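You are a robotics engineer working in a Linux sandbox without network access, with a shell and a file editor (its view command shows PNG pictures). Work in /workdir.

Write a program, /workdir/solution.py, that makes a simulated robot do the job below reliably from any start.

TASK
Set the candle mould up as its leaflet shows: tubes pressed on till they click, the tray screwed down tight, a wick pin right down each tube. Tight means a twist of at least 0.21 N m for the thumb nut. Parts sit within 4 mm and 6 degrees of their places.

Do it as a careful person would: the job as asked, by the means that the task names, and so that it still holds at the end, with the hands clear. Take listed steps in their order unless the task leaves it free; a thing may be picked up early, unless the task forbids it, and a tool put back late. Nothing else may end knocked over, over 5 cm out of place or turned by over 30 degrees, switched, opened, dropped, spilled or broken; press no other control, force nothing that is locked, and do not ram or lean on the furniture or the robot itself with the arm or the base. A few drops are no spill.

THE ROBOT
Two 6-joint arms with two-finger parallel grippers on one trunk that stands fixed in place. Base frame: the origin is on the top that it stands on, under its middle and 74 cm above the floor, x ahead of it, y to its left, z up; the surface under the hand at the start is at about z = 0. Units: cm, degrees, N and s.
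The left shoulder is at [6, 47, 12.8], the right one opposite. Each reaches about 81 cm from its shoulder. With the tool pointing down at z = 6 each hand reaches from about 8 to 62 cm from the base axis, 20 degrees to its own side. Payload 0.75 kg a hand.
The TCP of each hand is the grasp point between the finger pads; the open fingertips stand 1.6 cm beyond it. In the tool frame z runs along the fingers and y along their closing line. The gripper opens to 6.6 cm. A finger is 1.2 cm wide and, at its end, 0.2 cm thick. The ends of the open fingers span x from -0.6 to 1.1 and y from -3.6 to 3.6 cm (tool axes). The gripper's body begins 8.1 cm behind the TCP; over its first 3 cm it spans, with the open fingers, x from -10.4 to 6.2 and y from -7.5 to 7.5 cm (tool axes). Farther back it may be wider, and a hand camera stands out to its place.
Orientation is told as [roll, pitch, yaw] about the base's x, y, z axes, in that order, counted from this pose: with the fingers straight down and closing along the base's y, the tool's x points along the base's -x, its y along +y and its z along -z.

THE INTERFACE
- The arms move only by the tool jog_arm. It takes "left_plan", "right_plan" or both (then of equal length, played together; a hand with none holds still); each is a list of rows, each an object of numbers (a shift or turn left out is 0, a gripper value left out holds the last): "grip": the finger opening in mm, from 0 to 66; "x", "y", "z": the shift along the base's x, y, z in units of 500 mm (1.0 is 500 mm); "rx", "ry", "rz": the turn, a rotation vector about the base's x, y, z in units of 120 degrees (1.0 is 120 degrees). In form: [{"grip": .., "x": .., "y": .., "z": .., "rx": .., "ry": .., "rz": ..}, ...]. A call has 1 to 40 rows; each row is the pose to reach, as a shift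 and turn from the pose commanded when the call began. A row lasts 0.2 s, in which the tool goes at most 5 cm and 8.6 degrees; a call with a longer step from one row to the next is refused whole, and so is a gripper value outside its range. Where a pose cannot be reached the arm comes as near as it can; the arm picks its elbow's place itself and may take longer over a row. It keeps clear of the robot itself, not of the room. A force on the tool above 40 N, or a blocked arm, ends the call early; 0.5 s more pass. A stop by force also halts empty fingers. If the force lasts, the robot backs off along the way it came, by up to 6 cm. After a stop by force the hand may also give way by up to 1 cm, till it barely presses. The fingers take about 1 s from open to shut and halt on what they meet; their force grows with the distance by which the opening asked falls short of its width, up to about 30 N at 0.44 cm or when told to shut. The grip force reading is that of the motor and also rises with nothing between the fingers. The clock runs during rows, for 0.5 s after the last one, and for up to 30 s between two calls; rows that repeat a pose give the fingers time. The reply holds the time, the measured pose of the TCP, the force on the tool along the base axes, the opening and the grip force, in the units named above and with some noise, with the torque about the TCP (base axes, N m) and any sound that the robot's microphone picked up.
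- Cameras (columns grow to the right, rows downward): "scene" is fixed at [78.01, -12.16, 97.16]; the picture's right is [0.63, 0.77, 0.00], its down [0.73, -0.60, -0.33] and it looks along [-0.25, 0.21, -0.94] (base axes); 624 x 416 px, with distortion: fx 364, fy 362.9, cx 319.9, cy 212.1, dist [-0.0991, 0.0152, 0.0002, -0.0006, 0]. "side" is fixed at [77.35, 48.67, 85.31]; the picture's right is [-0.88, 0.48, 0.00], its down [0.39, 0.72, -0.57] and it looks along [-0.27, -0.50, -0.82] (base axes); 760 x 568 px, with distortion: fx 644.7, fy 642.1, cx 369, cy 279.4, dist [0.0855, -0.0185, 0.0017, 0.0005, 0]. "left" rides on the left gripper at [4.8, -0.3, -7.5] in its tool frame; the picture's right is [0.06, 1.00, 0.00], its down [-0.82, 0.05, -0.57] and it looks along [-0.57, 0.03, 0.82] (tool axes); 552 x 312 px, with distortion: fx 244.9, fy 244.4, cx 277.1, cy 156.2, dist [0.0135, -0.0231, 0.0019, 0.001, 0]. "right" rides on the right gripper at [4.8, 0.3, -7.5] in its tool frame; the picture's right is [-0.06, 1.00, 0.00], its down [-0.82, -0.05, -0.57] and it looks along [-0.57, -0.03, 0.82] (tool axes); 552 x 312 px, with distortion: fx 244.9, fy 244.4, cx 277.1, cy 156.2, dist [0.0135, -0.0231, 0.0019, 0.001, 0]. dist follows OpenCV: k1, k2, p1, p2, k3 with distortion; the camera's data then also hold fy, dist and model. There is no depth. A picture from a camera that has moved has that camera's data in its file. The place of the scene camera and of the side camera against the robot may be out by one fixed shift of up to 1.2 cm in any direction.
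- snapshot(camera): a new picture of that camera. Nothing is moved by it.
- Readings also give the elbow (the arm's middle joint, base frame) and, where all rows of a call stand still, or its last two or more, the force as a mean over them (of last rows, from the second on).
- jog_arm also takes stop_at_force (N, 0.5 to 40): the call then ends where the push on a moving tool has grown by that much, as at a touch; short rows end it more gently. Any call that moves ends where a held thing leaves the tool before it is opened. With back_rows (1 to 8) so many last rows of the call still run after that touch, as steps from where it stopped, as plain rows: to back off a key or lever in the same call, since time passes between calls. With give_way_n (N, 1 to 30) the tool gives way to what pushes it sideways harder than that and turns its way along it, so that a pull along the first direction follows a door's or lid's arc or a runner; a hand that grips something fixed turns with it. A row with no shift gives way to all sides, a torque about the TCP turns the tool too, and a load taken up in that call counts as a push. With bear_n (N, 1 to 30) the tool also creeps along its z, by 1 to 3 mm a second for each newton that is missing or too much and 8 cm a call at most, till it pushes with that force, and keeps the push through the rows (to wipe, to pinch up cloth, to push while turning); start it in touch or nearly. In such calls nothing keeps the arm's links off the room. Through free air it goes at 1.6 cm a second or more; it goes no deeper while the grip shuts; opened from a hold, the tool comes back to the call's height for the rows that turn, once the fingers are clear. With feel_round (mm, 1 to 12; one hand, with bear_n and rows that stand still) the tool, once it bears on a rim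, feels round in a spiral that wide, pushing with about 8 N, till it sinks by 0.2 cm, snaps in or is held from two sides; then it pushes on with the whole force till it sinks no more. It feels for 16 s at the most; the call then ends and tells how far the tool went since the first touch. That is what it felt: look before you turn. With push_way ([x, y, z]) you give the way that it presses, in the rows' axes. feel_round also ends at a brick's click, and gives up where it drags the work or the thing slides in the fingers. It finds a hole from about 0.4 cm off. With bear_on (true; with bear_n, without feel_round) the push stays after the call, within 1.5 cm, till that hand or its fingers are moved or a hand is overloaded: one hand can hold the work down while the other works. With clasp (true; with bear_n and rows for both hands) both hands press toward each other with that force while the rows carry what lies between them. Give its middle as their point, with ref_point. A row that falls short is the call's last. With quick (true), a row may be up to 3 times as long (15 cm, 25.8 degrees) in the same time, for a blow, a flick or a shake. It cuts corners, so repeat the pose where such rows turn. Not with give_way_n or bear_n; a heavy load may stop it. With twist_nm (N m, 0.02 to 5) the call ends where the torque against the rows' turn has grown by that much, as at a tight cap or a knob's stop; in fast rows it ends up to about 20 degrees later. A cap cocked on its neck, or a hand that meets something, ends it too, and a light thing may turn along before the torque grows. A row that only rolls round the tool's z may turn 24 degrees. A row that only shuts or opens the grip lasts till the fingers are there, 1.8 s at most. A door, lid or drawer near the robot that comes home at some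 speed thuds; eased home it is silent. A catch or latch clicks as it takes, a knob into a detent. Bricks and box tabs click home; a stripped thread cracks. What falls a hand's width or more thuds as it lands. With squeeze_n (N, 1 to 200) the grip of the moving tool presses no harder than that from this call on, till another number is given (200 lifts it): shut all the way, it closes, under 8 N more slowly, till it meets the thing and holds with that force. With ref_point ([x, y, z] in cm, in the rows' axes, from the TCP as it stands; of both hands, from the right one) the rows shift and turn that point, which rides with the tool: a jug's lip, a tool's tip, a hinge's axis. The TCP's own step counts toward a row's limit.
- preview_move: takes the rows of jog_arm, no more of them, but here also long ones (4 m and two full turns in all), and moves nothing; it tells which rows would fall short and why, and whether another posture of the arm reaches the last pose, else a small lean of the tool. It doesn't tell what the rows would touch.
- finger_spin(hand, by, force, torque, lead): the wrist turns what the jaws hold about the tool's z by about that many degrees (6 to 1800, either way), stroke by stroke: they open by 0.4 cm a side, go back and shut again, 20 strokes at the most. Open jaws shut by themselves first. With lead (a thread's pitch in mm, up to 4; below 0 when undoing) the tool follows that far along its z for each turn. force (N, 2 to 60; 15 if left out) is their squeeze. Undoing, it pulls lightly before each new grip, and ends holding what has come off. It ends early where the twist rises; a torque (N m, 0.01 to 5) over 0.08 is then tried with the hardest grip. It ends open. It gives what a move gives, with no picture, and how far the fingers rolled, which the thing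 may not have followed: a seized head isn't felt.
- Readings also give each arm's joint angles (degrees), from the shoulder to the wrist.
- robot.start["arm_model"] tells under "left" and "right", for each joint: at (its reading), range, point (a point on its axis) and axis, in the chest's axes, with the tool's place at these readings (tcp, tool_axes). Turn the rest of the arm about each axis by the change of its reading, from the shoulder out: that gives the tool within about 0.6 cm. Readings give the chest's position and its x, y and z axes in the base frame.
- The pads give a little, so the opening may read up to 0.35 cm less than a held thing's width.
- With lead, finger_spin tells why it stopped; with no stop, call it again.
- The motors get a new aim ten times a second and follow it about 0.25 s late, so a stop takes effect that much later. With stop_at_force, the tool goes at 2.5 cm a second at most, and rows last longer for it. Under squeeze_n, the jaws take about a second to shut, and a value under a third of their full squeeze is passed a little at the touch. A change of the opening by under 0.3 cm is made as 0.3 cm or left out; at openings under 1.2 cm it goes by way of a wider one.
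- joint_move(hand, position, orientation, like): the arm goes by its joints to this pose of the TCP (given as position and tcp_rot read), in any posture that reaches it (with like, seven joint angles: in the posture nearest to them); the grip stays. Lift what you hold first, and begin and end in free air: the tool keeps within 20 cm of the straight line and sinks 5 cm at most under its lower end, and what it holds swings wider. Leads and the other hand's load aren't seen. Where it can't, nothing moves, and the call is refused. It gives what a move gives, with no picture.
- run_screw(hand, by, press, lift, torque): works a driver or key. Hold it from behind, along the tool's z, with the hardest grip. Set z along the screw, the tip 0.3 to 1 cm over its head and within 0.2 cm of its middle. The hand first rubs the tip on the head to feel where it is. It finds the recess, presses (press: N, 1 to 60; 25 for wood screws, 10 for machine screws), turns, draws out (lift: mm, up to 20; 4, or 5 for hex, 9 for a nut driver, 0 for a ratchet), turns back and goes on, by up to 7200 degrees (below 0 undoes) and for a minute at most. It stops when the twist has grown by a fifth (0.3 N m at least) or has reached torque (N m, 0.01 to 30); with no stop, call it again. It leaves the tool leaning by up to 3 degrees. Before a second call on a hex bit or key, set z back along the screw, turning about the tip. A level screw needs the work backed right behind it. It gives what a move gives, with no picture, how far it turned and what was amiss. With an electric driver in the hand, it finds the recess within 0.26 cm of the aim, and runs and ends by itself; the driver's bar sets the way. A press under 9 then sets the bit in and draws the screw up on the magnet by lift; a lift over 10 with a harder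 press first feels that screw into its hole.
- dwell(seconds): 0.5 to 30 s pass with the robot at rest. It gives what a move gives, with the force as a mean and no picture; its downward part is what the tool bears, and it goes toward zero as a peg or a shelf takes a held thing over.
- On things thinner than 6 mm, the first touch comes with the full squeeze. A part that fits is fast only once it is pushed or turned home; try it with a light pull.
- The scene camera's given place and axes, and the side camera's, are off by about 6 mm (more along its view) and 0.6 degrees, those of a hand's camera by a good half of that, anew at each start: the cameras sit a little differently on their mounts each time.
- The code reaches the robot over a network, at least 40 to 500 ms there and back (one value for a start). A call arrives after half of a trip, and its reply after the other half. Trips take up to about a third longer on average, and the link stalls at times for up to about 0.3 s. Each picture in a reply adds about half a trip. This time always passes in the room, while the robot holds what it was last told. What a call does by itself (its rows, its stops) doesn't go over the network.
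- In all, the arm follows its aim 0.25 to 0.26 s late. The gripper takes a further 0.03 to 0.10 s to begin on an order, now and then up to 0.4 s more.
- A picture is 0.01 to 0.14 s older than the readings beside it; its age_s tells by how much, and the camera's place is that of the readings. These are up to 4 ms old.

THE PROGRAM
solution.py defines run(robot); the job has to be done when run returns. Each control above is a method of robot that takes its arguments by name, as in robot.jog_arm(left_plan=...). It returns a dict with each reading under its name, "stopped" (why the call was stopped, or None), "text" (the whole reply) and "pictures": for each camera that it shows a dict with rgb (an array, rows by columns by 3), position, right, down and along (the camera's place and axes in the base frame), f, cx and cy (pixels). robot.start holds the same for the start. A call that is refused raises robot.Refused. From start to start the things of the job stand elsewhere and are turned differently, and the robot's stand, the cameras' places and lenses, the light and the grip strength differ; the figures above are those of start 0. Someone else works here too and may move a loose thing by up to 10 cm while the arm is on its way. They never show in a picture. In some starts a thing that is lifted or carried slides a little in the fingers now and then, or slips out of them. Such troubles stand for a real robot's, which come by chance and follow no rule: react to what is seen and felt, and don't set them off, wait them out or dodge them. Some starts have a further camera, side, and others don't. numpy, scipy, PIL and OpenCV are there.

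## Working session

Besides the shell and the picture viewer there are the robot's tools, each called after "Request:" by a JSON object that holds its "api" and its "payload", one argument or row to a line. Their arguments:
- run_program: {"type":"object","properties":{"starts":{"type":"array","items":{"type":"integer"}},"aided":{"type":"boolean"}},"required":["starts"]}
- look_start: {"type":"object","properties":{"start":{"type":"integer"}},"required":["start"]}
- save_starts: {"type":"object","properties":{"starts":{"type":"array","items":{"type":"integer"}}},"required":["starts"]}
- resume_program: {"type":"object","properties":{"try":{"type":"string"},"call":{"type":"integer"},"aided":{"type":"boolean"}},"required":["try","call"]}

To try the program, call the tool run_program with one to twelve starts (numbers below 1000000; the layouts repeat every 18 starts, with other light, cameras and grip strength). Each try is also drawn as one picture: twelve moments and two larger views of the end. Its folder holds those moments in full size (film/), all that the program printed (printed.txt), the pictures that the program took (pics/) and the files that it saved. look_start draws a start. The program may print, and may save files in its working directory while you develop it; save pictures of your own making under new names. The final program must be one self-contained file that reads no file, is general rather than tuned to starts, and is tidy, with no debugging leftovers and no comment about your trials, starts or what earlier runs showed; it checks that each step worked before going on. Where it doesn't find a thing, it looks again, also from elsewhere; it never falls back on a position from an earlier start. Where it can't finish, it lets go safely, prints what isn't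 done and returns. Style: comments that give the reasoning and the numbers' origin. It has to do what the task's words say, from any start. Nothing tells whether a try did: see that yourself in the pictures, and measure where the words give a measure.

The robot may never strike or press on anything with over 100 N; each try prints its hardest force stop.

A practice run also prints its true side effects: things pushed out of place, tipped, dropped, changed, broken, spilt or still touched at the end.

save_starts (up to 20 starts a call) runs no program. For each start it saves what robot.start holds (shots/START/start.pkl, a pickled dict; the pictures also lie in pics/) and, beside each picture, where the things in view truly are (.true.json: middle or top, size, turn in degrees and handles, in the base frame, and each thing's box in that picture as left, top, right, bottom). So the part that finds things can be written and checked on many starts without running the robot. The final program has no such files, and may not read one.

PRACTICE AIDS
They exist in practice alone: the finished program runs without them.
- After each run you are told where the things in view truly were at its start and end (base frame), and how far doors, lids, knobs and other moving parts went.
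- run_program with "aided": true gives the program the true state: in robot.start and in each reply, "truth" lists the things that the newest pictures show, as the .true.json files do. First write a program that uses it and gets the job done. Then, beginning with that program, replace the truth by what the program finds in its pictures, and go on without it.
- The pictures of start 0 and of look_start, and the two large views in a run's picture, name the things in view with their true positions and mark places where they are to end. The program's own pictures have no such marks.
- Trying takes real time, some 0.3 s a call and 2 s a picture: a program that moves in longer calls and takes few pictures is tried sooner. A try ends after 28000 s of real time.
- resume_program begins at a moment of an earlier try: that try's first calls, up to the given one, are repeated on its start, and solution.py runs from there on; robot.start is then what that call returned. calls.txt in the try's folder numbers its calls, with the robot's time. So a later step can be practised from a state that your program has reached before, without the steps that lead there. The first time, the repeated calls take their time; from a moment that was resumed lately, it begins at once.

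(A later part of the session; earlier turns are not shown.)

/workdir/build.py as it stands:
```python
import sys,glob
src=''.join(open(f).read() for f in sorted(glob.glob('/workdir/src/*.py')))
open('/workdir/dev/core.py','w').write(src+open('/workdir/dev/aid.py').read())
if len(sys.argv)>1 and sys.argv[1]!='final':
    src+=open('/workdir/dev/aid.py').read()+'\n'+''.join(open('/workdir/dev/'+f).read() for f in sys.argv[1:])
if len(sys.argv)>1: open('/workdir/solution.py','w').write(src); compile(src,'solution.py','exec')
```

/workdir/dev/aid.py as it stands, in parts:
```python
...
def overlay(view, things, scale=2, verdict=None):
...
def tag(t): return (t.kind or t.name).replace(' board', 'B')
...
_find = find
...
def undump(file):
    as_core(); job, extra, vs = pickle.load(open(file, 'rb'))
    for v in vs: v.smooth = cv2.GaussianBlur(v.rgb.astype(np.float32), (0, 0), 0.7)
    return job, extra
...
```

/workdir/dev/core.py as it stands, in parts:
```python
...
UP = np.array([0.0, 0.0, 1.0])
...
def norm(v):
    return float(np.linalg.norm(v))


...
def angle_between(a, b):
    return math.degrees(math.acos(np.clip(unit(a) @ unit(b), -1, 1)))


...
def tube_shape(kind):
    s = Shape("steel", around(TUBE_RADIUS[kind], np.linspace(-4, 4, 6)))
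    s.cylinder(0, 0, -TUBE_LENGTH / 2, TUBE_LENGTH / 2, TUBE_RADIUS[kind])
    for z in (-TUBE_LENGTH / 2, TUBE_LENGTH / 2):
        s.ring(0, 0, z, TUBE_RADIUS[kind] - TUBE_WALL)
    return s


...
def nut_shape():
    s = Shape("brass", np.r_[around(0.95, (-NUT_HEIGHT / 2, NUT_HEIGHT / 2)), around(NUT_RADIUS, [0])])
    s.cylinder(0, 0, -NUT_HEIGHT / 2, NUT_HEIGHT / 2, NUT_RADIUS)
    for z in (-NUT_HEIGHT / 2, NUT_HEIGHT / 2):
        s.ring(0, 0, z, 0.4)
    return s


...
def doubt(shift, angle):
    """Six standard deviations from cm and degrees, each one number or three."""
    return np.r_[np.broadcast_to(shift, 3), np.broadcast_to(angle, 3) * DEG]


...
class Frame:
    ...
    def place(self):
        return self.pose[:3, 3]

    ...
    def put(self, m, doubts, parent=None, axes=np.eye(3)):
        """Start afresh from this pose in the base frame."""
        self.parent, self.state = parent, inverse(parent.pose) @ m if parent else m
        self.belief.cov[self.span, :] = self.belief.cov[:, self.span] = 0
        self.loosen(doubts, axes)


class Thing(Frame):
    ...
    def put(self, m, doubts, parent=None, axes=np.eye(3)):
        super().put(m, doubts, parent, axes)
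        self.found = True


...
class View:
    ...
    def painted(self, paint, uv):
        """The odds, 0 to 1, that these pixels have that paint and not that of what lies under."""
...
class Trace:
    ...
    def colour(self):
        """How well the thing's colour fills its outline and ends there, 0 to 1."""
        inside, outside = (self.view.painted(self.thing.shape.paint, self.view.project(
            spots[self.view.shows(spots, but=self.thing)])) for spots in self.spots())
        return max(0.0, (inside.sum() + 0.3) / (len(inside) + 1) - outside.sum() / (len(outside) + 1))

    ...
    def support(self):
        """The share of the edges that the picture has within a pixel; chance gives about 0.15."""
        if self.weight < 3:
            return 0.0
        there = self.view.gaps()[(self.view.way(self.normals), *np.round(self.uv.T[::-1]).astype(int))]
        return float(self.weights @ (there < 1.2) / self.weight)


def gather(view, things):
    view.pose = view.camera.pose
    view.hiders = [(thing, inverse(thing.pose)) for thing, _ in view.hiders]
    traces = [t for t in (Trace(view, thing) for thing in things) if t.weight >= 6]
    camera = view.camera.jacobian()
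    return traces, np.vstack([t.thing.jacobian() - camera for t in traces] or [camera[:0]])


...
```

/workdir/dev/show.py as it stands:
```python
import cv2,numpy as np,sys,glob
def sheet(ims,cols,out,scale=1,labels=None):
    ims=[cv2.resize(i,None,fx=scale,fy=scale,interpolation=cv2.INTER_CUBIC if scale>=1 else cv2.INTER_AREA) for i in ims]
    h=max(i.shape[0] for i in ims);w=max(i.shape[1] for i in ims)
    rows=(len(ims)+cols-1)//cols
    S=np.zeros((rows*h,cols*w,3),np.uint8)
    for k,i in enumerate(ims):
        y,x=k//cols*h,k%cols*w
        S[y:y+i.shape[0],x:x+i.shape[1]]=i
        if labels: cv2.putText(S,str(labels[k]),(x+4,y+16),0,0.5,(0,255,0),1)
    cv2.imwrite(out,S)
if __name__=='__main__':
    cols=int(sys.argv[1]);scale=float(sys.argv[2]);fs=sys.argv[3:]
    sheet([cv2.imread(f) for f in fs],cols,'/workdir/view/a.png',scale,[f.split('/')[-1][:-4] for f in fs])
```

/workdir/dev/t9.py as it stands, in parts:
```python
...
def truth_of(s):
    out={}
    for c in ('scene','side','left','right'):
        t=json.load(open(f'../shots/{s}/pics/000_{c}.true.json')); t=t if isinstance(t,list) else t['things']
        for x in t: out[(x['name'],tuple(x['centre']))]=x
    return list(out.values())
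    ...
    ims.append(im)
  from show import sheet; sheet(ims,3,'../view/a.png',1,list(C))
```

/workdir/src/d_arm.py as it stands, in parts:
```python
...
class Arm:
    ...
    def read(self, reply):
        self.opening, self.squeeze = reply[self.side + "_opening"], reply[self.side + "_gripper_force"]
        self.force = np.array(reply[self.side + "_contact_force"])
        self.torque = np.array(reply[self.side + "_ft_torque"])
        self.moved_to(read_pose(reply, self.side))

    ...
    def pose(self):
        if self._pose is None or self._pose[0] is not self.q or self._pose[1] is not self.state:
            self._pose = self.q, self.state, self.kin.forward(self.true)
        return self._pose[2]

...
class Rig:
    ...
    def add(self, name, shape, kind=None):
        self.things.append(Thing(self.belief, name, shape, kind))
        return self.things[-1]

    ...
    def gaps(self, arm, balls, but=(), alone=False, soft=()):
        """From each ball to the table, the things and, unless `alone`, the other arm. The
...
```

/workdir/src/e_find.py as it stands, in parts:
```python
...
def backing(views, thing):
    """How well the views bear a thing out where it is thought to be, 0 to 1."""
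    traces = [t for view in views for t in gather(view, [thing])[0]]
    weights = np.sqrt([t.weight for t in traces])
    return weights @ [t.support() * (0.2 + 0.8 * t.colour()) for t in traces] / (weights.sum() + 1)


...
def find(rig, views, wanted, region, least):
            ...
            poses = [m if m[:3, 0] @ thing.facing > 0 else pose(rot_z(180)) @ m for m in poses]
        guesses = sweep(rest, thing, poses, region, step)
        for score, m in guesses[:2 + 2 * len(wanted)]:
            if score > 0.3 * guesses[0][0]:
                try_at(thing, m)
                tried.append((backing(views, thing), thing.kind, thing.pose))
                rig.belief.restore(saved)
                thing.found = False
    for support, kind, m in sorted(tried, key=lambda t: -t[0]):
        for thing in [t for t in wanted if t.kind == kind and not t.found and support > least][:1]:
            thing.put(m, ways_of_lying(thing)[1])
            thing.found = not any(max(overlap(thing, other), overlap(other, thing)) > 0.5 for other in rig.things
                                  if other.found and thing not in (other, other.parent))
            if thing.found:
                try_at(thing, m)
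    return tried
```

Request:
{"api": "run_program", "payload": {
  "starts": [1,4,5,8,12,17]
}}

```text
start 1: the program ran to its end; ended at 212 s after 81 calls; force stops 0; side effects: none; picture: runs/010_start1/film.png
truly, at the start (base frame, cm): candle mould foot middle [44.1, 5.7, 6.6], turned 87.0 degrees; pouring tray middle [61.6, 6.2, 0.8], turned 90.0 degrees; wick pin middle [46.2, 27.0, 6.9], turned 86.0 degrees; wick pin middle [46.5, 31.4, 6.9], turned 86.0 degrees; wick pin middle [46.8, 35.8, 6.9], turned 86.0 degrees; wick pin middle [47.1, 40.2, 6.9], turned 86.0 degrees; slim mould tube middle [56.5, -25.0, 2.3], turned 62.0 degrees; stout mould tube middle [69.6, -21.2, 2.1], turned 167.0 degrees; stout mould tube middle [48.8, -31.4, 2.9], turned -46.0 degrees; slim mould tube middle [48.9, -12.0, 1.4], turned 74.0 degrees; thumb nut middle [50.7, 26.4, 1.7], turned 50.0 degrees; thumb nut middle [60.4, 37.5, 1.2], turned -39.0 degrees; candle mould leaflet middle [22.6, 10.7, 13.3], turned 98.0 degrees; tube board middle [51.1, -23.9, 1.3], turned 82.0 degrees; wick pin board middle [51.2, 33.2, 2.7], turned 86.0 degrees
truly, at the end (base frame, cm): candle mould foot middle [44.1, 5.7, 6.6], turned 87.0 degrees; pouring tray middle [61.6, 6.2, 0.8], turned 90.0 degrees; wick pin middle [46.2, 27.0, 6.9], turned 86.0 degrees; wick pin middle [46.5, 31.4, 6.9], turned 86.0 degrees; wick pin middle [46.8, 35.8, 6.9], turned 86.0 degrees; wick pin middle [47.1, 40.2, 6.9], turned 86.0 degrees; slim mould tube middle [56.5, -25.0, 2.3], turned 62.0 degrees; stout mould tube middle [69.6, -21.2, 2.1], turned 167.0 degrees; stout mould tube middle [48.8, -31.4, 2.9], turned -46.0 degrees; slim mould tube middle [48.9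, -12.0, 1.4], turned 74.0 degrees; thumb nut middle [50.7, 26.4, 1.7], turned 50.0 degrees; thumb nut middle [60.4, 37.5, 1.2], turned -39.0 degrees; candle mould leaflet middle [22.6, 10.7, 13.3], turned 98.0 degrees
['stout', 'nut'] time 211.8 291.1789927482605 81

start 4: the program ran to its end; ended at 102 s after 36 calls; force stops 0; side effects: none; picture: runs/010_start4/film.png
truly, at the start (base frame, cm): candle mould foot middle [45.3, 5.4, 6.6], turned 83.0 degrees; pouring tray middle [61.4, 8.3, 0.8], turned 88.0 degrees; wick pin middle [50.7, 29.3, 6.9], turned 86.0 degrees; wick pin middle [51.0, 33.7, 6.9], turned 86.0 degrees; wick pin middle [51.3, 38.1, 6.9], turned 86.0 degrees; wick pin middle [51.6, 42.5, 6.9], turned 86.0 degrees; slim mould tube middle [60.5, -22.6, 2.3], turned 61.0 degrees; stout mould tube middle [57.7, -17.2, 5.7], turned 104.0 degrees; stout mould tube middle [45.1, -24.1, 2.8], turned 124.0 degrees; slim mould tube middle [49.3, -10.3, 1.4], turned -76.0 degrees; thumb nut middle [44.3, 43.4, 0.8], turned 14.0 degrees; thumb nut middle [43.7, 34.5, 0.8], turned 162.0 degrees; candle mould leaflet middle [26.5, 10.7, 13.3], turned 92.0 degrees; tube board middle [54.4, -22.6, 1.3], turned 104.0 degrees; wick pin board middle [55.7, 35.5, 2.7], turned 86.0 degrees
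truly, at the end (base frame, cm): candle mould foot middle [45.3, 5.4, 6.6], turned 83.0 degrees; pouring tray middle [61.4, 8.3, 0.8], turned 88.0 degrees; wick pin middle [50.7, 29.3, 6.9], turned 86.0 degrees; wick pin middle [51.0, 33.7, 6.9], turned 86.0 degrees; wick pin middle [51.3, 38.1, 6.9], turned 86.0 degrees; wick pin middle [51.6, 42.5, 6.9], turned 86.0 degrees; slim mould tube middle [60.5, -22.6, 2.3], turned 61.0 degrees; stout mould tube middle [57.7, -17.2, 5.7], turned 104.0 degrees; stout mould tube middle [45.1, -24.1, 2.8], turned 124.0 degrees; slim mould tube middle [49.3, -10.3, 1.4], turned -76.0 degrees; thumb nut middle [44.3, 43.4, 0.8], turned 14.0 degrees; thumb nut middle [43.7, 34.5, 0.8], turned 162.0 degrees; wick pin board middle [55.7, 35.5, 2.7], turned 86.0 degrees; candle mould leaflet middle [26.5, 10.7, 13.3], turned 92.0 degrees
[] time 101.3 160.79923582077026 36

start 5: the program ran to its end; ended at 155 s after 54 calls; force stops 0; side effects: none; picture: runs/010_start5/film.png
truly, at the start (base frame, cm): candle mould foot middle [49.2, 1.4, 6.6], turned 112.0 degrees; pouring tray middle [63.1, 1.8, 0.8], turned 94.0 degrees; wick pin middle [49.9, 23.4, 6.9], turned 91.0 degrees; wick pin middle [49.8, 27.8, 6.9], turned 91.0 degrees; wick pin middle [49.7, 32.2, 6.9], turned 91.0 degrees; wick pin middle [49.7, 36.6, 6.9], turned 91.0 degrees; slim mould tube middle [59.4, -49.6, 1.4], turned 71.0 degrees; stout mould tube middle [62.1, -22.7, 5.7], turned 85.0 degrees; stout mould tube middle [54.2, -27.9, 3.0], turned -120.0 degrees; slim mould tube middle [51.0, -20.4, 2.3], turned -40.0 degrees; thumb nut middle [56.7, 33.4, 1.7], turned -16.0 degrees; thumb nut middle [63.0, 35.9, 1.3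], turned 34.0 degrees; candle mould leaflet middle [28.4, -1.9, 13.3], turned 88.0 degrees; wick pin board middle [54.3, 30.0, 2.7], turned 91.0 degrees; tube board middle [57.3, -26.8, 1.3], turned 85.0 degrees
truly, at the end (base frame, cm): candle mould foot middle [49.2, 1.4, 6.6], turned 112.0 degrees; pouring tray middle [63.1, 1.8, 0.8], turned 94.0 degrees; wick pin middle [49.9, 23.4, 6.9], turned 91.0 degrees; wick pin middle [49.8, 27.8, 6.9], turned 91.0 degrees; wick pin middle [49.7, 32.2, 6.9], turned 91.0 degrees; wick pin middle [49.7, 36.6, 6.9], turned 91.0 degrees; slim mould tube middle [59.4, -49.6, 1.4], turned 71.0 degrees; stout mould tube middle [62.1, -22.7, 5.7], turned 85.0 degrees; stout mould tube middle [54.2, -27.9, 3.0], turned -120.0 degrees; slim mould tube middle [51.0, -20.4, 2.3], turned -40.0 degrees; thumb nut middle [56.7, 33.4, 1.7], turned -16.0 degrees; thumb nut middle [63.0, 35.9, 1.3], turned 34.0 degrees; wick pin board middle [54.3, 30.0, 2.7], turned 91.0 degrees; candle mould leaflet middle [28.4, -1.9, 13.3], turned 88.0 degrees
['slim'] time 155.0 222.836834192276 54

start 8: the program ran to its end; ended at 105 s after 41 calls; force stops 0; side effects: none; picture: runs/010_start8/film.png
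truly, at the start (base frame, cm): candle mould foot middle [54.7, 1.1, 6.6], turned 90.0 degrees; pouring tray middle [64.8, -0.6, 0.8], turned 94.0 degrees; wick pin middle [55.1, 23.1, 6.9], turned 80.0 degrees; wick pin middle [55.9, 27.4, 6.9], turned 80.0 degrees; wick pin middle [56.6, 31.7, 6.9], turned 80.0 degrees; wick pin middle [57.4, 36.1, 6.9], turned 80.0 degrees; slim mould tube middle [59.1, -33.1, 2.3], turned -19.0 degrees; stout mould tube middle [61.8, -23.1, 5.7], turned 101.0 degrees; stout mould tube middle [47.5, -27.8, 2.6], turned 127.0 degrees; slim mould tube middle [49.1, -22.0, 2.3], turned -86.0 degrees; thumb nut middle [48.6, 34.9, 0.8], turned -118.0 degrees; thumb nut middle [51.6, 28.5, 1.2], turned 85.0 degrees; candle mould leaflet middle [27.7, 0.4, 13.3], turned 102.0 degrees; tube board middle [58.2, -28.3, 1.3], turned 101.0 degrees
truly, at the end (base frame, cm): candle mould foot middle [54.7, 1.1, 6.6], turned 90.0 degrees; pouring tray middle [64.8, -0.6, 0.8], turned 94.0 degrees; wick pin middle [55.1, 23.1, 6.9], turned 80.0 degrees; wick pin middle [55.9, 27.4, 6.9], turned 80.0 degrees; wick pin middle [56.6, 31.7, 6.9], turned 80.0 degrees; wick pin middle [57.4, 36.1, 6.9], turned 80.0 degrees; slim mould tube middle [59.1, -33.1, 2.3], turned -19.0 degrees; stout mould tube middle [61.8, -23.1, 5.7], turned 101.0 degrees; stout mould tube middle [47.5, -27.8, 2.6], turned 127.0 degrees; slim mould tube middle [49.1, -22.0, 2.3], turned -86.0 degrees; thumb nut middle [48.6, 34.9, 0.8], turned -118.0 degrees; thumb nut middle [51.6, 28.5, 1.2], turned 85.0 degrees; wick pin board middle [60.7, 28.7, 2.7], turned 80.0 degrees
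[] time 104.8 170.792174577713 41

start 12: the program ran to its end; ended at 159 s after 63 calls; force stops 0; side effects: none; picture: runs/010_start12/film.png
truly, at the start (base frame, cm): candle mould foot middle [44.8, 0.1, 6.6], turned 74.0 degrees; pouring tray middle [62.3, -2.3, 0.8], turned 86.0 degrees; wick pin middle [50.8, 21.0, 6.9], turned 94.0 degrees; wick pin middle [50.5, 25.4, 6.9], turned 94.0 degrees; wick pin middle [50.2, 29.8, 6.9], turned 94.0 degrees; wick pin middle [49.9, 34.2, 6.9], turned 94.0 degrees; slim mould tube middle [62.5, -32.7, 2.3], turned 44.0 degrees; stout mould tube middle [61.4, -26.7, 5.7], turned 73.0 degrees; stout mould tube middle [49.2, -26.0, 2.9], turned 72.0 degrees; slim mould tube middle [55.7, -25.8, 2.3], turned 162.0 degrees; thumb nut middle [61.6, 28.6, 1.7], turned -1.0 degrees; thumb nut middle [45.5, 35.9, 1.2], turned 23.0 degrees; candle mould leaflet middle [22.5, -5.1, 13.3], turned 84.0 degrees; tube board middle [55.8, -29.6, 1.3], turned 73.0 degrees
truly, at the end (base frame, cm): candle mould foot middle [44.8, 0.1, 6.6], turned 74.0 degrees; pouring tray middle [62.3, -2.3, 0.8], turned 86.0 degrees; wick pin middle [50.8, 21.0, 6.9], turned 94.0 degrees; wick pin middle [50.5, 25.4, 6.9], turned 94.0 degrees; wick pin middle [50.2, 29.8, 6.9], turned 94.0 degrees; wick pin middle [49.9, 34.2, 6.9], turned 94.0 degrees; slim mould tube middle [62.5, -32.7, 2.3], turned 44.0 degrees; stout mould tube middle [61.4, -26.7, 5.7], turned 73.0 degrees; stout mould tube middle [49.2, -26.0, 2.9], turned 72.0 degrees; slim mould tube middle [55.7, -25.8, 2.3], turned 162.0 degrees; thumb nut middle [61.6, 28.6, 1.7], turned -1.0 degrees; thumb nut middle [45.5, 35.9, 1.2], turned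 23.0 degrees; wick pin board middle [54.9, 27.8, 2.7], turned 94.0 degrees; candle mould leaflet middle [22.5, -5.1, 13.3], turned 84.0 degrees
['stout'] time 158.3 242.9691915512085 63

start 17: the program ran to its end; ended at 181 s after 60 calls; force stops 0; side effects: none; picture: runs/010_start17/film.png
truly, at the start (base frame, cm): candle mould foot middle [44.4, -3.4, 6.6], turned 90.0 degrees; pouring tray middle [56.4, -3.9, 0.8], turned 74.0 degrees; wick pin middle [51.5, 17.6, 6.9], turned 81.0 degrees; wick pin middle [52.2, 21.9, 6.9], turned 81.0 degrees; wick pin middle [52.9, 26.3, 6.9], turned 81.0 degrees; wick pin middle [53.6, 30.6, 6.9], turned 81.0 degrees; slim mould tube middle [56.3, -38.0, 2.3], turned -154.0 degrees; stout mould tube middle [61.1, -28.7, 3.0], turned 94.0 degrees; stout mould tube middle [50.1, -34.5, 5.7], turned 91.0 degrees; slim mould tube middle [53.0, -28.8, 2.3], turned -177.0 degrees; thumb nut middle [59.0, 14.4, 1.7], turned -88.0 degrees; thumb nut middle [44.8, 20.0, 0.8], turned -178.0 degrees; candle mould leaflet middle [26.1, -1.4, 13.3], turned 98.0 degrees; wick pin board middle [57.0, 23.3, 2.7], turned 81.0 degrees; tube board middle [54.5, -29.9, 1.3], turned 91.0 degrees
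truly, at the end (base frame, cm): candle mould foot middle [44.4, -3.4, 6.6], turned 90.0 degrees; pouring tray middle [56.4, -3.9, 0.8], turned 74.0 degrees; wick pin middle [51.5, 17.6, 6.9], turned 81.0 degrees; wick pin middle [52.2, 21.9, 6.9], turned 81.0 degrees; wick pin middle [52.9, 26.3, 6.9], turned 81.0 degrees; wick pin middle [53.6, 30.6, 6.9], turned 81.0 degrees; slim mould tube middle [56.3, -38.0, 2.3], turned -154.0 degrees; stout mould tube middle [61.1, -28.7, 3.0], turned 94.0 degrees; stout mould tube middle [50.1, -34.5, 5.7], turned 91.0 degrees; slim mould tube middle [53.0, -28.8, 2.3], turned -177.0 degrees; thumb nut middle [59.0, 14.4, 1.7], turned -88.0 degrees; thumb nut middle [44.8, 20.0, 0.8], turned -178.0 degrees; wick pin board middle [57.0, 23.3, 2.7], turned 81.0 degrees; candle mould leaflet middle [26.1, -1.4, 13.3], turned 98.0 degrees
['stout'] time 180.3 252.07379865646362 60
```

```bash
cd /workdir/dev; cat > t15.py <<'E'
from t9 import *
import glob,core
from show import sheet
core.note=lambda *a:0
ims=[]
for d in sorted(glob.glob('../runs/010_*')):
    s=int(d.split('start')[1]); T=truth_of(s); fs=sorted(glob.glob(d+'/find*.pk'))
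    job,(views,wanted,region,least)=undump(fs[0])
    tried=core._find(job,views,wanted,region,least)
    ims.append(overlay(views[0],wanted,1))
    for t in wanted: t.found=False
    print(s)
    seen=[]
    for sup,kind,m in sorted(tried,key=lambda t:-t[0])[:10]:
        if any(k==kind and norm(m[:3,3]-p)<.3 for k,p in seen): continue
        seen.append((kind,m[:3,3]))
        th=[t for t in wanted if t.kind==kind][0]; th.put(m,doubt(1,1))
        e=min(norm(m[:3,3]-x['centre']) for x in T if kind+' mould' in x['name'])
        print('  %s %.2f err %.1f tilt %2.0f'%(kind,sup,e,angle_between(m[:3,2],UP)),' '.join('[w%3.0f s%.2f c%.2f]'%(t.weight,t.support(),t.colour()) for v in views for t in gather(v,[th])[0])); th.found=False
sheet(ims,2,'../view/a.png')
E
python3 t15.py
```

```text
1
  slim 0.52 err 9.8 tilt 94 [w 87 s0.53 c0.54] [w 40 s0.40 c0.59] [w 73 s0.59 c0.76]
  slim 0.51 err 0.2 tilt 89 [w 82 s0.74 c0.71] [w 35 s0.44 c0.74] [w 72 s0.73 c0.78]
  stout 0.47 err 0.3 tilt 89 [w105 s0.63 c0.75] [w 49 s0.45 c0.72] [w 88 s0.78 c0.56]
  stout 0.44 err 0.3 tilt 89 [w 14 s0.62 c0.63] [w 47 s0.53 c0.65] [w 92 s0.85 c0.56]
  slim 0.38 err 10.2 tilt 91 [w 76 s0.80 c0.63] [w 36 s0.57 c0.55] [w 67 s0.68 c0.14]
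  slim 0.34 err 0.4 tilt 89 [w 84 s0.55 c0.52] [w 38 s0.50 c0.49] [w 64 s0.50 c0.61]
12
  slim 0.44 err 0.4 tilt 90 [w 70 s0.73 c0.62] [w 34 s0.54 c0.51] [w 42 s0.82 c0.54]
  stout 0.39 err 0.3 tilt  2 [w 97 s0.77 c0.37] [w 42 s0.73 c0.31] [w 60 s0.89 c0.45]
  slim 0.37 err 0.4 tilt 93 [w 77 s0.77 c0.69] [w 31 s0.46 c0.67] [w 37 s0.44 c0.22]
  stout 0.34 err 0.5 tilt 91 [w 63 s0.80 c0.42] [w 40 s0.44 c0.53] [w 43 s0.67 c0.31]
  slim 0.28 err 4.4 tilt 90 [w 74 s0.55 c0.61] [w 35 s0.37 c0.22] [w 46 s0.55 c0.50]
  stout 0.26 err 5.9 tilt 91 [w 75 s0.43 c0.58] [w 33 s0.37 c0.54] [w 45 s0.47 c0.54]
  slim 0.22 err 6.7 tilt 92 [w 61 s0.37 c0.25] [w 35 s0.57 c0.44] [w 42 s0.58 c0.32]
  stout 0.22 err 7.1 tilt 89 [w 78 s0.28 c0.45] [w 33 s0.51 c0.55] [w 41 s0.34 c0.24]
17
  stout 0.57 err 0.1 tilt 90 [w 86 s0.72 c0.76] [w 55 s0.87 c0.71] [w 71 s0.82 c0.57]
  stout 0.53 err 0.9 tilt 90 [w 68 s0.66 c0.74] [w 53 s0.83 c0.76] [w 62 s0.75 c0.55]
  slim 0.42 err 0.2 tilt 91 [w 81 s0.64 c0.66] [w 43 s0.71 c0.56] [w 54 s0.63 c0.52]
  slim 0.41 err 7.9 tilt 92 [w 74 s0.52 c0.61] [w 45 s0.47 c0.47] [w 62 s0.70 c0.65]
  stout 0.32 err 0.4 tilt  3 [w111 s0.75 c0.12] [w 55 s0.59 c0.39] [w 75 s0.77 c0.49]
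  slim 0.31 err 0.1 tilt 90 [w 65 s0.42 c0.57] [w 43 s0.54 c0.55] [w 56 s0.85 c0.21]
4
  stout 0.50 err 1.0 tilt 80 [w 88 s0.77 c0.62] [w 49 s0.54 c0.71] [w 90 s0.68 c0.64]
  slim 0.44 err 1.1 tilt 88 [w 81 s0.67 c0.69] [w 40 s0.59 c0.58] [w 75 s0.69 c0.63]
  slim 0.43 err 1.1 tilt 91 [w 82 s0.74 c0.45] [w 39 s0.66 c0.69] [w 67 s0.56 c0.54]
  stout 0.37 err 1.1 tilt  0 [w115 s0.85 c0.22] [w 48 s0.88 c0.44] [w 90 s0.86 c0.33]
  slim 0.34 err 1.9 tilt 87 [w 53 s0.56 c0.43] [w 30 s0.49 c0.23] [w 64 s0.57 c0.73]
  slim 0.29 err 15.2 tilt 84 [w 63 s0.48 c0.44] [w 39 s0.55 c0.31] [w 73 s0.40 c0.46]
  stout 0.24 err 12.1 tilt 92 [w 98 s0.26 c0.45] [w 48 s0.39 c0.43] [w 81 s0.26 c0.45]
5
  stout 0.46 err 1.2 tilt 88 [w 74 s0.69 c0.72] [w 49 s0.64 c0.71] [w 62 s0.66 c0.52]
  slim 0.45 err 1.2 tilt 90 [w 46 s0.75 c0.48] [w 42 s0.58 c0.52] [w 54 s0.86 c0.63]
  stout 0.35 err 1.2 tilt  0 [w107 s0.93 c0.05] [w 51 s0.87 c0.58] [w 71 s0.83 c0.26]
  slim 0.35 err 7.7 tilt 93 [w 71 s0.78 c0.51] [w 43 s0.31 c0.44] [w 54 s0.55 c0.22]
  slim 0.30 err 8.2 tilt 87 [w 59 s0.46 c0.39] [w 35 s0.63 c0.30] [w 40 s0.66 c0.24]
  stout 0.29 err 1.4 tilt  9 [w 86 s0.92 c0.34] [w 51 s0.72 c0.31] [w 71 s0.58 c0.16]
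  stout 0.20 err 9.8 tilt 91 [w 47 s0.53 c0.35] [w 51 s0.28 c0.34] [w 68 s0.39 c0.55]
  slim 0.16 err 4.2 tilt  4 [w 70 s0.07 c0.32] [w 34 s0.06 c0.37] [w 53 s0.64 c0.60]
8
  slim 0.40 err 0.4 tilt 91 [w 53 s0.77 c0.53] [w 42 s0.44 c0.60] [w 41 s0.66 c0.57]
  slim 0.39 err 0.3 tilt 89 [w 69 s0.73 c0.73] [w 43 s0.59 c0.66] [w 46 s0.27 c0.63]
  stout 0.38 err 0.5 tilt 84 [w 63 s0.80 c0.57] [w 50 s0.56 c0.46] [w 56 s0.77 c0.37]
  slim 0.38 err 6.8 tilt 86 [w 37 s0.87 c0.48] [w 42 s0.62 c0.38] [w 46 s0.50 c0.37]
  stout 0.37 err 0.3 tilt  1 [w115 s0.80 c0.12] [w 53 s0.85 c0.55] [w 66 s0.84 c0.35]
  slim 0.32 err 6.9 tilt 100 [w 26 s0.81 c0.48] [w 32 s0.59 c0.28] [w 33 s0.47 c0.40]
  stout 0.28 err 4.7 tilt 89 [w 51 s0.73 c0.42] [w 46 s0.31 c0.46] [w 42 s0.46 c0.42]
```

View /workdir/view/a.png

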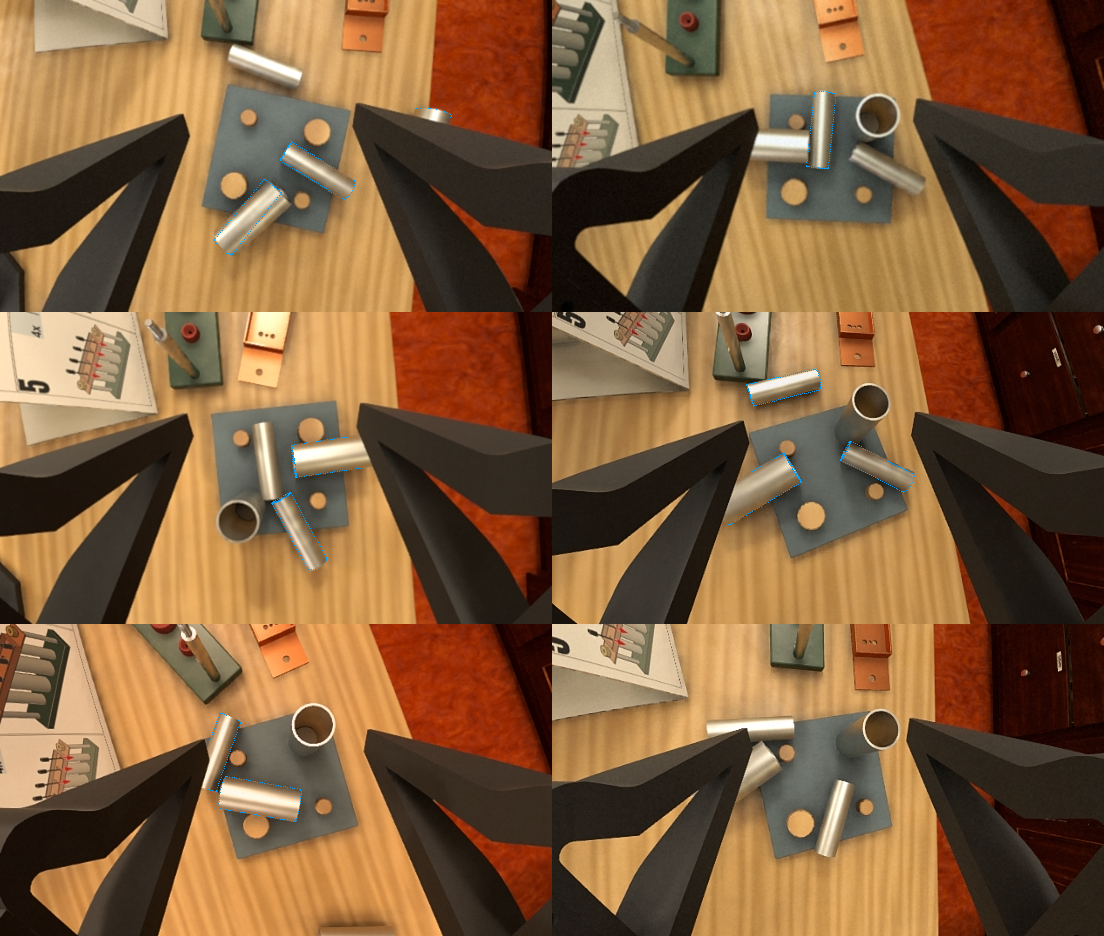

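```bash
cd /workdir; python3 - <<'E'
p='src/e_find.py'; s=open(p).read()
s=s.replace("t.support() * (0.2 + 0.8 * t.colour())","t.support() * (0.4 + 0.6 * t.colour())")
s=s.replace("    for support, kind, m in sorted(tried, key=lambda t: -t[0]):","""    # A slim tube's outline fits the bright streak on a stout one, but not the other way round.
    for support, kind, m in sorted(tried, key=lambda t: -t[0] * (1.25 if t[1] == "stout" else 1)):""")
open(p,'w').write(s)
E
python3 build.py; cd dev; cat > t15.py <<'E'
from t9 import *
import glob,core,sys
from show import sheet
core.note=lambda *a:0
ims=[]; name=sys.argv[1]; side=sys.argv[2]=='side'
for d in sorted(glob.glob('../runs/010_*')):
    s=int(d.split('start')[1]); T=truth_of(s); n=0
    for f in sorted(glob.glob(d+'/find*.pk')):
        job,(views,wanted,region,least)=undump(f)
        if wanted[0].name!=name: continue
        n+=1
        if n>3: break
        for t in job.things:
            if t.name==name: t.found=False
        wanted=[job.add('tube',tube_shape(k),k) for k in ['slim','stout']*3] if name=='tube' else [job.add('nut',nut_shape()) for k in 'abc']
        views=views if side else views[:2]; t0=time.time()
        tried=core._find(job,views,wanted,region,.25)
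        o=[]
        for t in wanted:
            if t.found:
                e=min(norm(t.place-x['centre']) for x in T if (t.kind+' mould' if t.kind else 'nut') in x['name'])
                o.append('%s %.2f%s'%(tag(t),backing(views,t),'' if e<1.5 else ' BAD%.0f'%e)+('/%.0f'%angle_between(t.pose[:3,2],UP) if name=='nut' else ''))
        inside=sum(name in x['name'] and 'board' not in x['name'] and region[0]<x['centre'][0]<region[1] and region[2]<x['centre'][1]<region[3] for x in T)
        print(s,inside,o,'%.0fs'%(time.time()-t0),flush=True)
        if n==1: ims.append(overlay(views[0],wanted,1))
sheet(ims,2,'../view/%s.png'%name)
E
export OMP_NUM_THREADS=1; python3 t15.py tube no > /tmp/a & python3 t15.py nut no > /tmp/b; wait; cat /tmp/a /tmp/b
```

```text
1 3 ['slim 0.49', 'stout 0.50', 'stout 0.38 BAD19', 'stout 0.28'] 4s
1 2 ['slim 0.51', 'stout 0.47', 'slim 0.41 BAD14'] 3s
1 2 ['slim 0.41', 'stout 0.47', 'stout 0.39 BAD39', 'stout 0.27 BAD30'] 3s
12 4 ['slim 0.49', 'stout 0.41 BAD3', 'stout 0.56'] 3s
12 2 ['stout 0.43'] 3s
12 3 ['slim 0.47', 'stout 0.47'] 3s
17 4 ['slim 0.51', 'stout 0.62', 'slim 0.35'] 3s
17 3 ['slim 0.45', 'stout 0.49', 'slim 0.22 BAD33', 'slim 0.37'] 3s
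17 4 ['slim 0.47', 'stout 0.62', 'slim 0.28', 'stout 0.44'] 3s
4 4 ['slim 0.52', 'stout 0.52', 'slim 0.49', 'stout 0.45'] 4s
4 2 ['slim 0.61 BAD15', 'stout 0.44 BAD31', 'slim 0.50', 'stout 0.33 BAD21'] 3s
4 2 ['slim 0.54', 'stout 0.53'] 3s
5 3 ['slim 0.44', 'stout 0.53', 'stout 0.48'] 3s
5 2 ['slim 0.51', 'stout 0.42', 'stout 0.38 BAD29'] 3s
5 3 ['slim 0.42', 'stout 0.55', 'stout 0.54'] 3s
8 4 ['slim 0.50', 'stout 0.46', 'slim 0.43', 'stout 0.47'] 3s
8 3 ['slim 0.52 BAD7', 'stout 0.47 BAD25', 'slim 0.45', 'slim 0.42'] 3s
8 2 ['slim 0.50', 'stout 0.53'] 3s
1 2 ['nut 0.57/2', 'nut 0.37/41'] 2s
1 2 ['nut 0.49/18', 'nut 0.45/7'] 2s
1 1 ['nut 0.60/3'] 1s
12 2 ['nut 0.57/2', 'nut 0.52/41'] 2s
17 2 ['nut 0.58/2', 'nut 0.36/8'] 1s
17 1 ['nut 0.59/3', 'nut 0.58/8'] 1s
4 2 ['nut 0.65 BAD2/10', 'nut 0.49/22'] 1s
5 2 ['nut 0.65/8', 'nut 0.37/49'] 1s
8 2 ['nut 0.67/11', 'nut 0.43/42'] 1s
8 0 [] 2s
8 2 ['nut 0.68/15', 'nut 0.44/41'] 1s
```

```bash
cd /workdir/dev; cat > t16.py <<'E'
from t9 import *
import glob,core,sys
from show import sheet
core.note=lambda *a:0
ims=[]
for s,k in ((1,0),(1,2),(4,1),(8,1),(12,0),(17,0)):
    f=sorted(glob.glob(f'../runs/010_start{s}/find*.pk'))[k]
    job,(views,wanted,region,least)=undump(f)
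    for t in job.tubes: t.found=False
    wanted=[job.add('tube',tube_shape(k),k) for k in ['slim','stout']*3]; views=views[:2]
    core._find(job,views,wanted,region,.25)
    im=overlay(views[0],wanted,1); sc=overlay(views[1],wanted,1)
    print(s,[(tag(t),t.place.round(0).tolist(),round(angle_between(t.pose[:3,2],UP)),[(int(x.weight),round(x.support(),2),round(x.colour(),2)) for v in views for x in gather(v,[t])[0]]) for t in wanted if t.found])
    ims.append(im)
sheet(ims,2,'../view/a.png')
E
python3 t16.py | sed 's/np.float[0-9]*//g'
```

```text
1 [('slim', [57.0, -25.0, 2.0], 94, [(70, 0.79, (0.73)), (39, 0.4, (0.71))]), ('stout', [49.0, -32.0, 2.0], 94, [(87, 0.79, (0.69)), (40, 0.45, (0.69))]), ('stout', [49.0, -13.0, 1.0], 86, [(67, 0.53, (0.54)), (43, 0.62, (0.51))]), ('stout', [69.0, -21.0, 3.0], 91, [(12, 0.47, (0.54)), (47, 0.39, (0.58))])]
1 [('slim', [49.0, -12.0, 2.0], 89, [(89, 0.67, (0.6)), (37, 0.48, (0.48))]), ('stout', [49.0, -32.0, 3.0], 89, [(53, 0.76, (0.67)), (49, 0.46, (0.74))]), ('stout', [18.0, -7.0, 2.0], 66, [(65, 0.72, (0.65)), (8, 0.07, (0.58))]), ('stout', [30.0, -8.0, 2.0], 92, [(70, 0.58, (0.62)), (24, 0.04, (0.21))])]
4 [('slim', [44.0, -24.0, 4.0], 83, [(60, 0.98, (0.66)), (38, 0.6, (0.71))]), ('stout', [19.0, -6.0, 2.0], 70, [(77, 0.62, (0.66))]), ('slim', [48.0, -10.0, 1.0], 89, [(87, 0.72, (0.52)), (38, 0.65, (0.75))]), ('stout', [31.0, -9.0, 4.0], 92, [(100, 0.68, (0.63)), (34, 0.12, (0.17))])]
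8 [('slim', [47.0, -28.0, 3.0], 83, [(61, 0.99, (0.55)), (41, 0.45, (0.69))]), ('stout', [25.0, -18.0, 2.0], 77, [(89, 0.63, (0.71))]), ('slim', [59.0, -33.0, 2.0], 89, [(11, 0.82, (0.39)), (42, 0.61, (0.67))]), ('slim', [49.0, -22.0, 3.0], 91, [(63, 0.71, (0.6)), (42, 0.42, (0.67))])]
12 [('slim', [63.0, -33.0, 2.0], 92, [(80, 0.76, (0.71)), (32, 0.47, (0.64))]), ('stout', [52.0, -27.0, 3.0], 91, [(92, 0.74, (0.72)), (41, 0.28, (0.34))]), ('stout', [62.0, -27.0, 6.0], 8, [(84, 1.0, (0.62)), (38, 0.68, (0.18))])]
17 [('slim', [56.0, -38.0, 2.0], 94, [(72, 0.73, (0.66)), (38, 0.64, (0.62))]), ('stout', [61.0, -29.0, 3.0], 87, [(80, 0.69, (0.8)), (55, 0.86, (0.72))]), ('slim', [53.0, -29.0, 2.0], 91, [(65, 0.51, (0.51)), (43, 0.57, (0.5))])]
```

View /workdir/view/a.png

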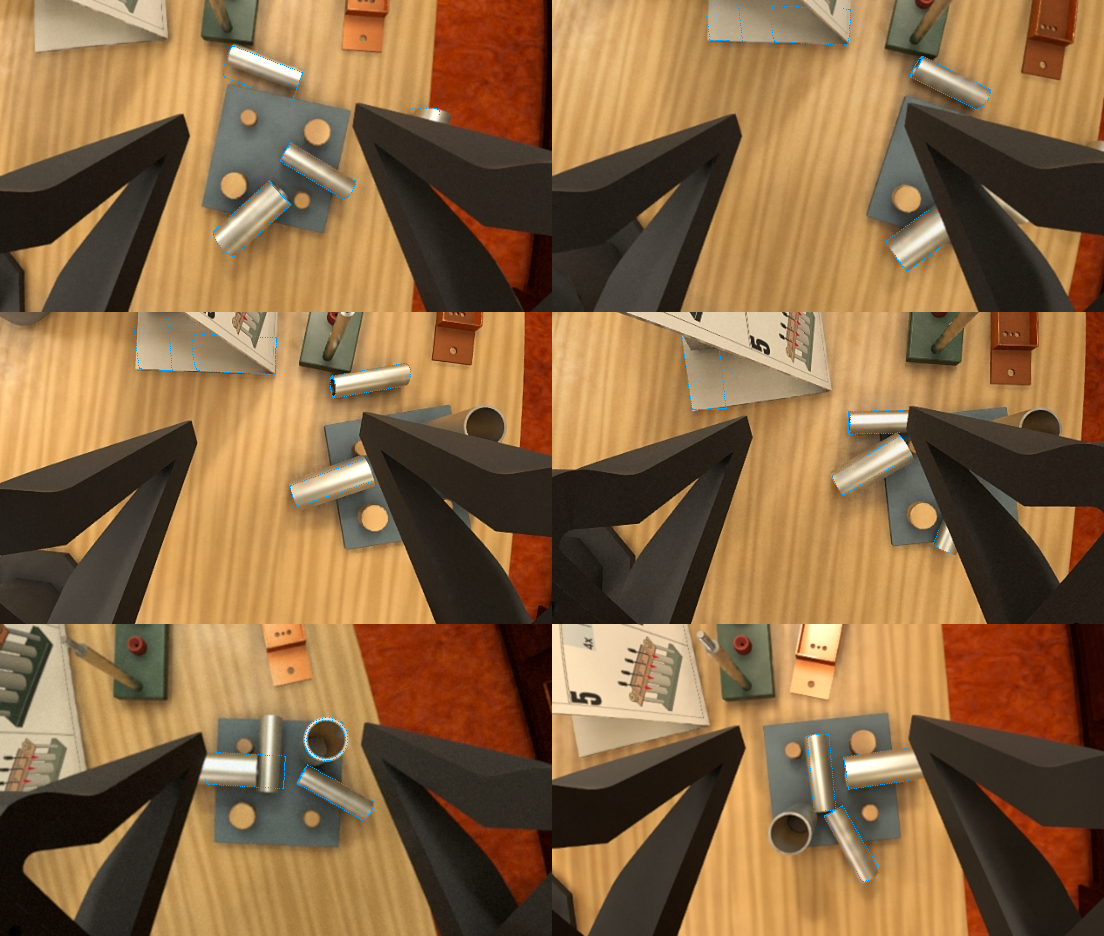

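```bash
cd /workdir/dev; cat > t17.py <<'E'
from t9 import *
import glob,core,sys
from show import sheet
ims=[]
for s,k in ((1,0),(4,0),(12,0),(17,0)):
    f=sorted(glob.glob(f'../runs/010_start{s}/find*.pk'))[k]
    job,(views,wanted,region,least)=undump(f); v=views[0]; v.painted('steel',np.zeros((1,2)))
    c=np.s_[30:270,150:410]; p=v._paints[None]
    g=lambda x: cv2.cvtColor((x[c]*255).clip(0,255).astype(np.uint8),cv2.COLOR_GRAY2BGR)
    e=(v.gaps().min(0)<.5)*1.
    ims+=[v.rgb[c][...,::-1],g(v._paints['steel',]),g(.3+(p[...,1]-p[...,0])),g(e)]
sheet(ims,4,'../view/a.png')
E
python3 t17.py
```

```text
(no output)
```

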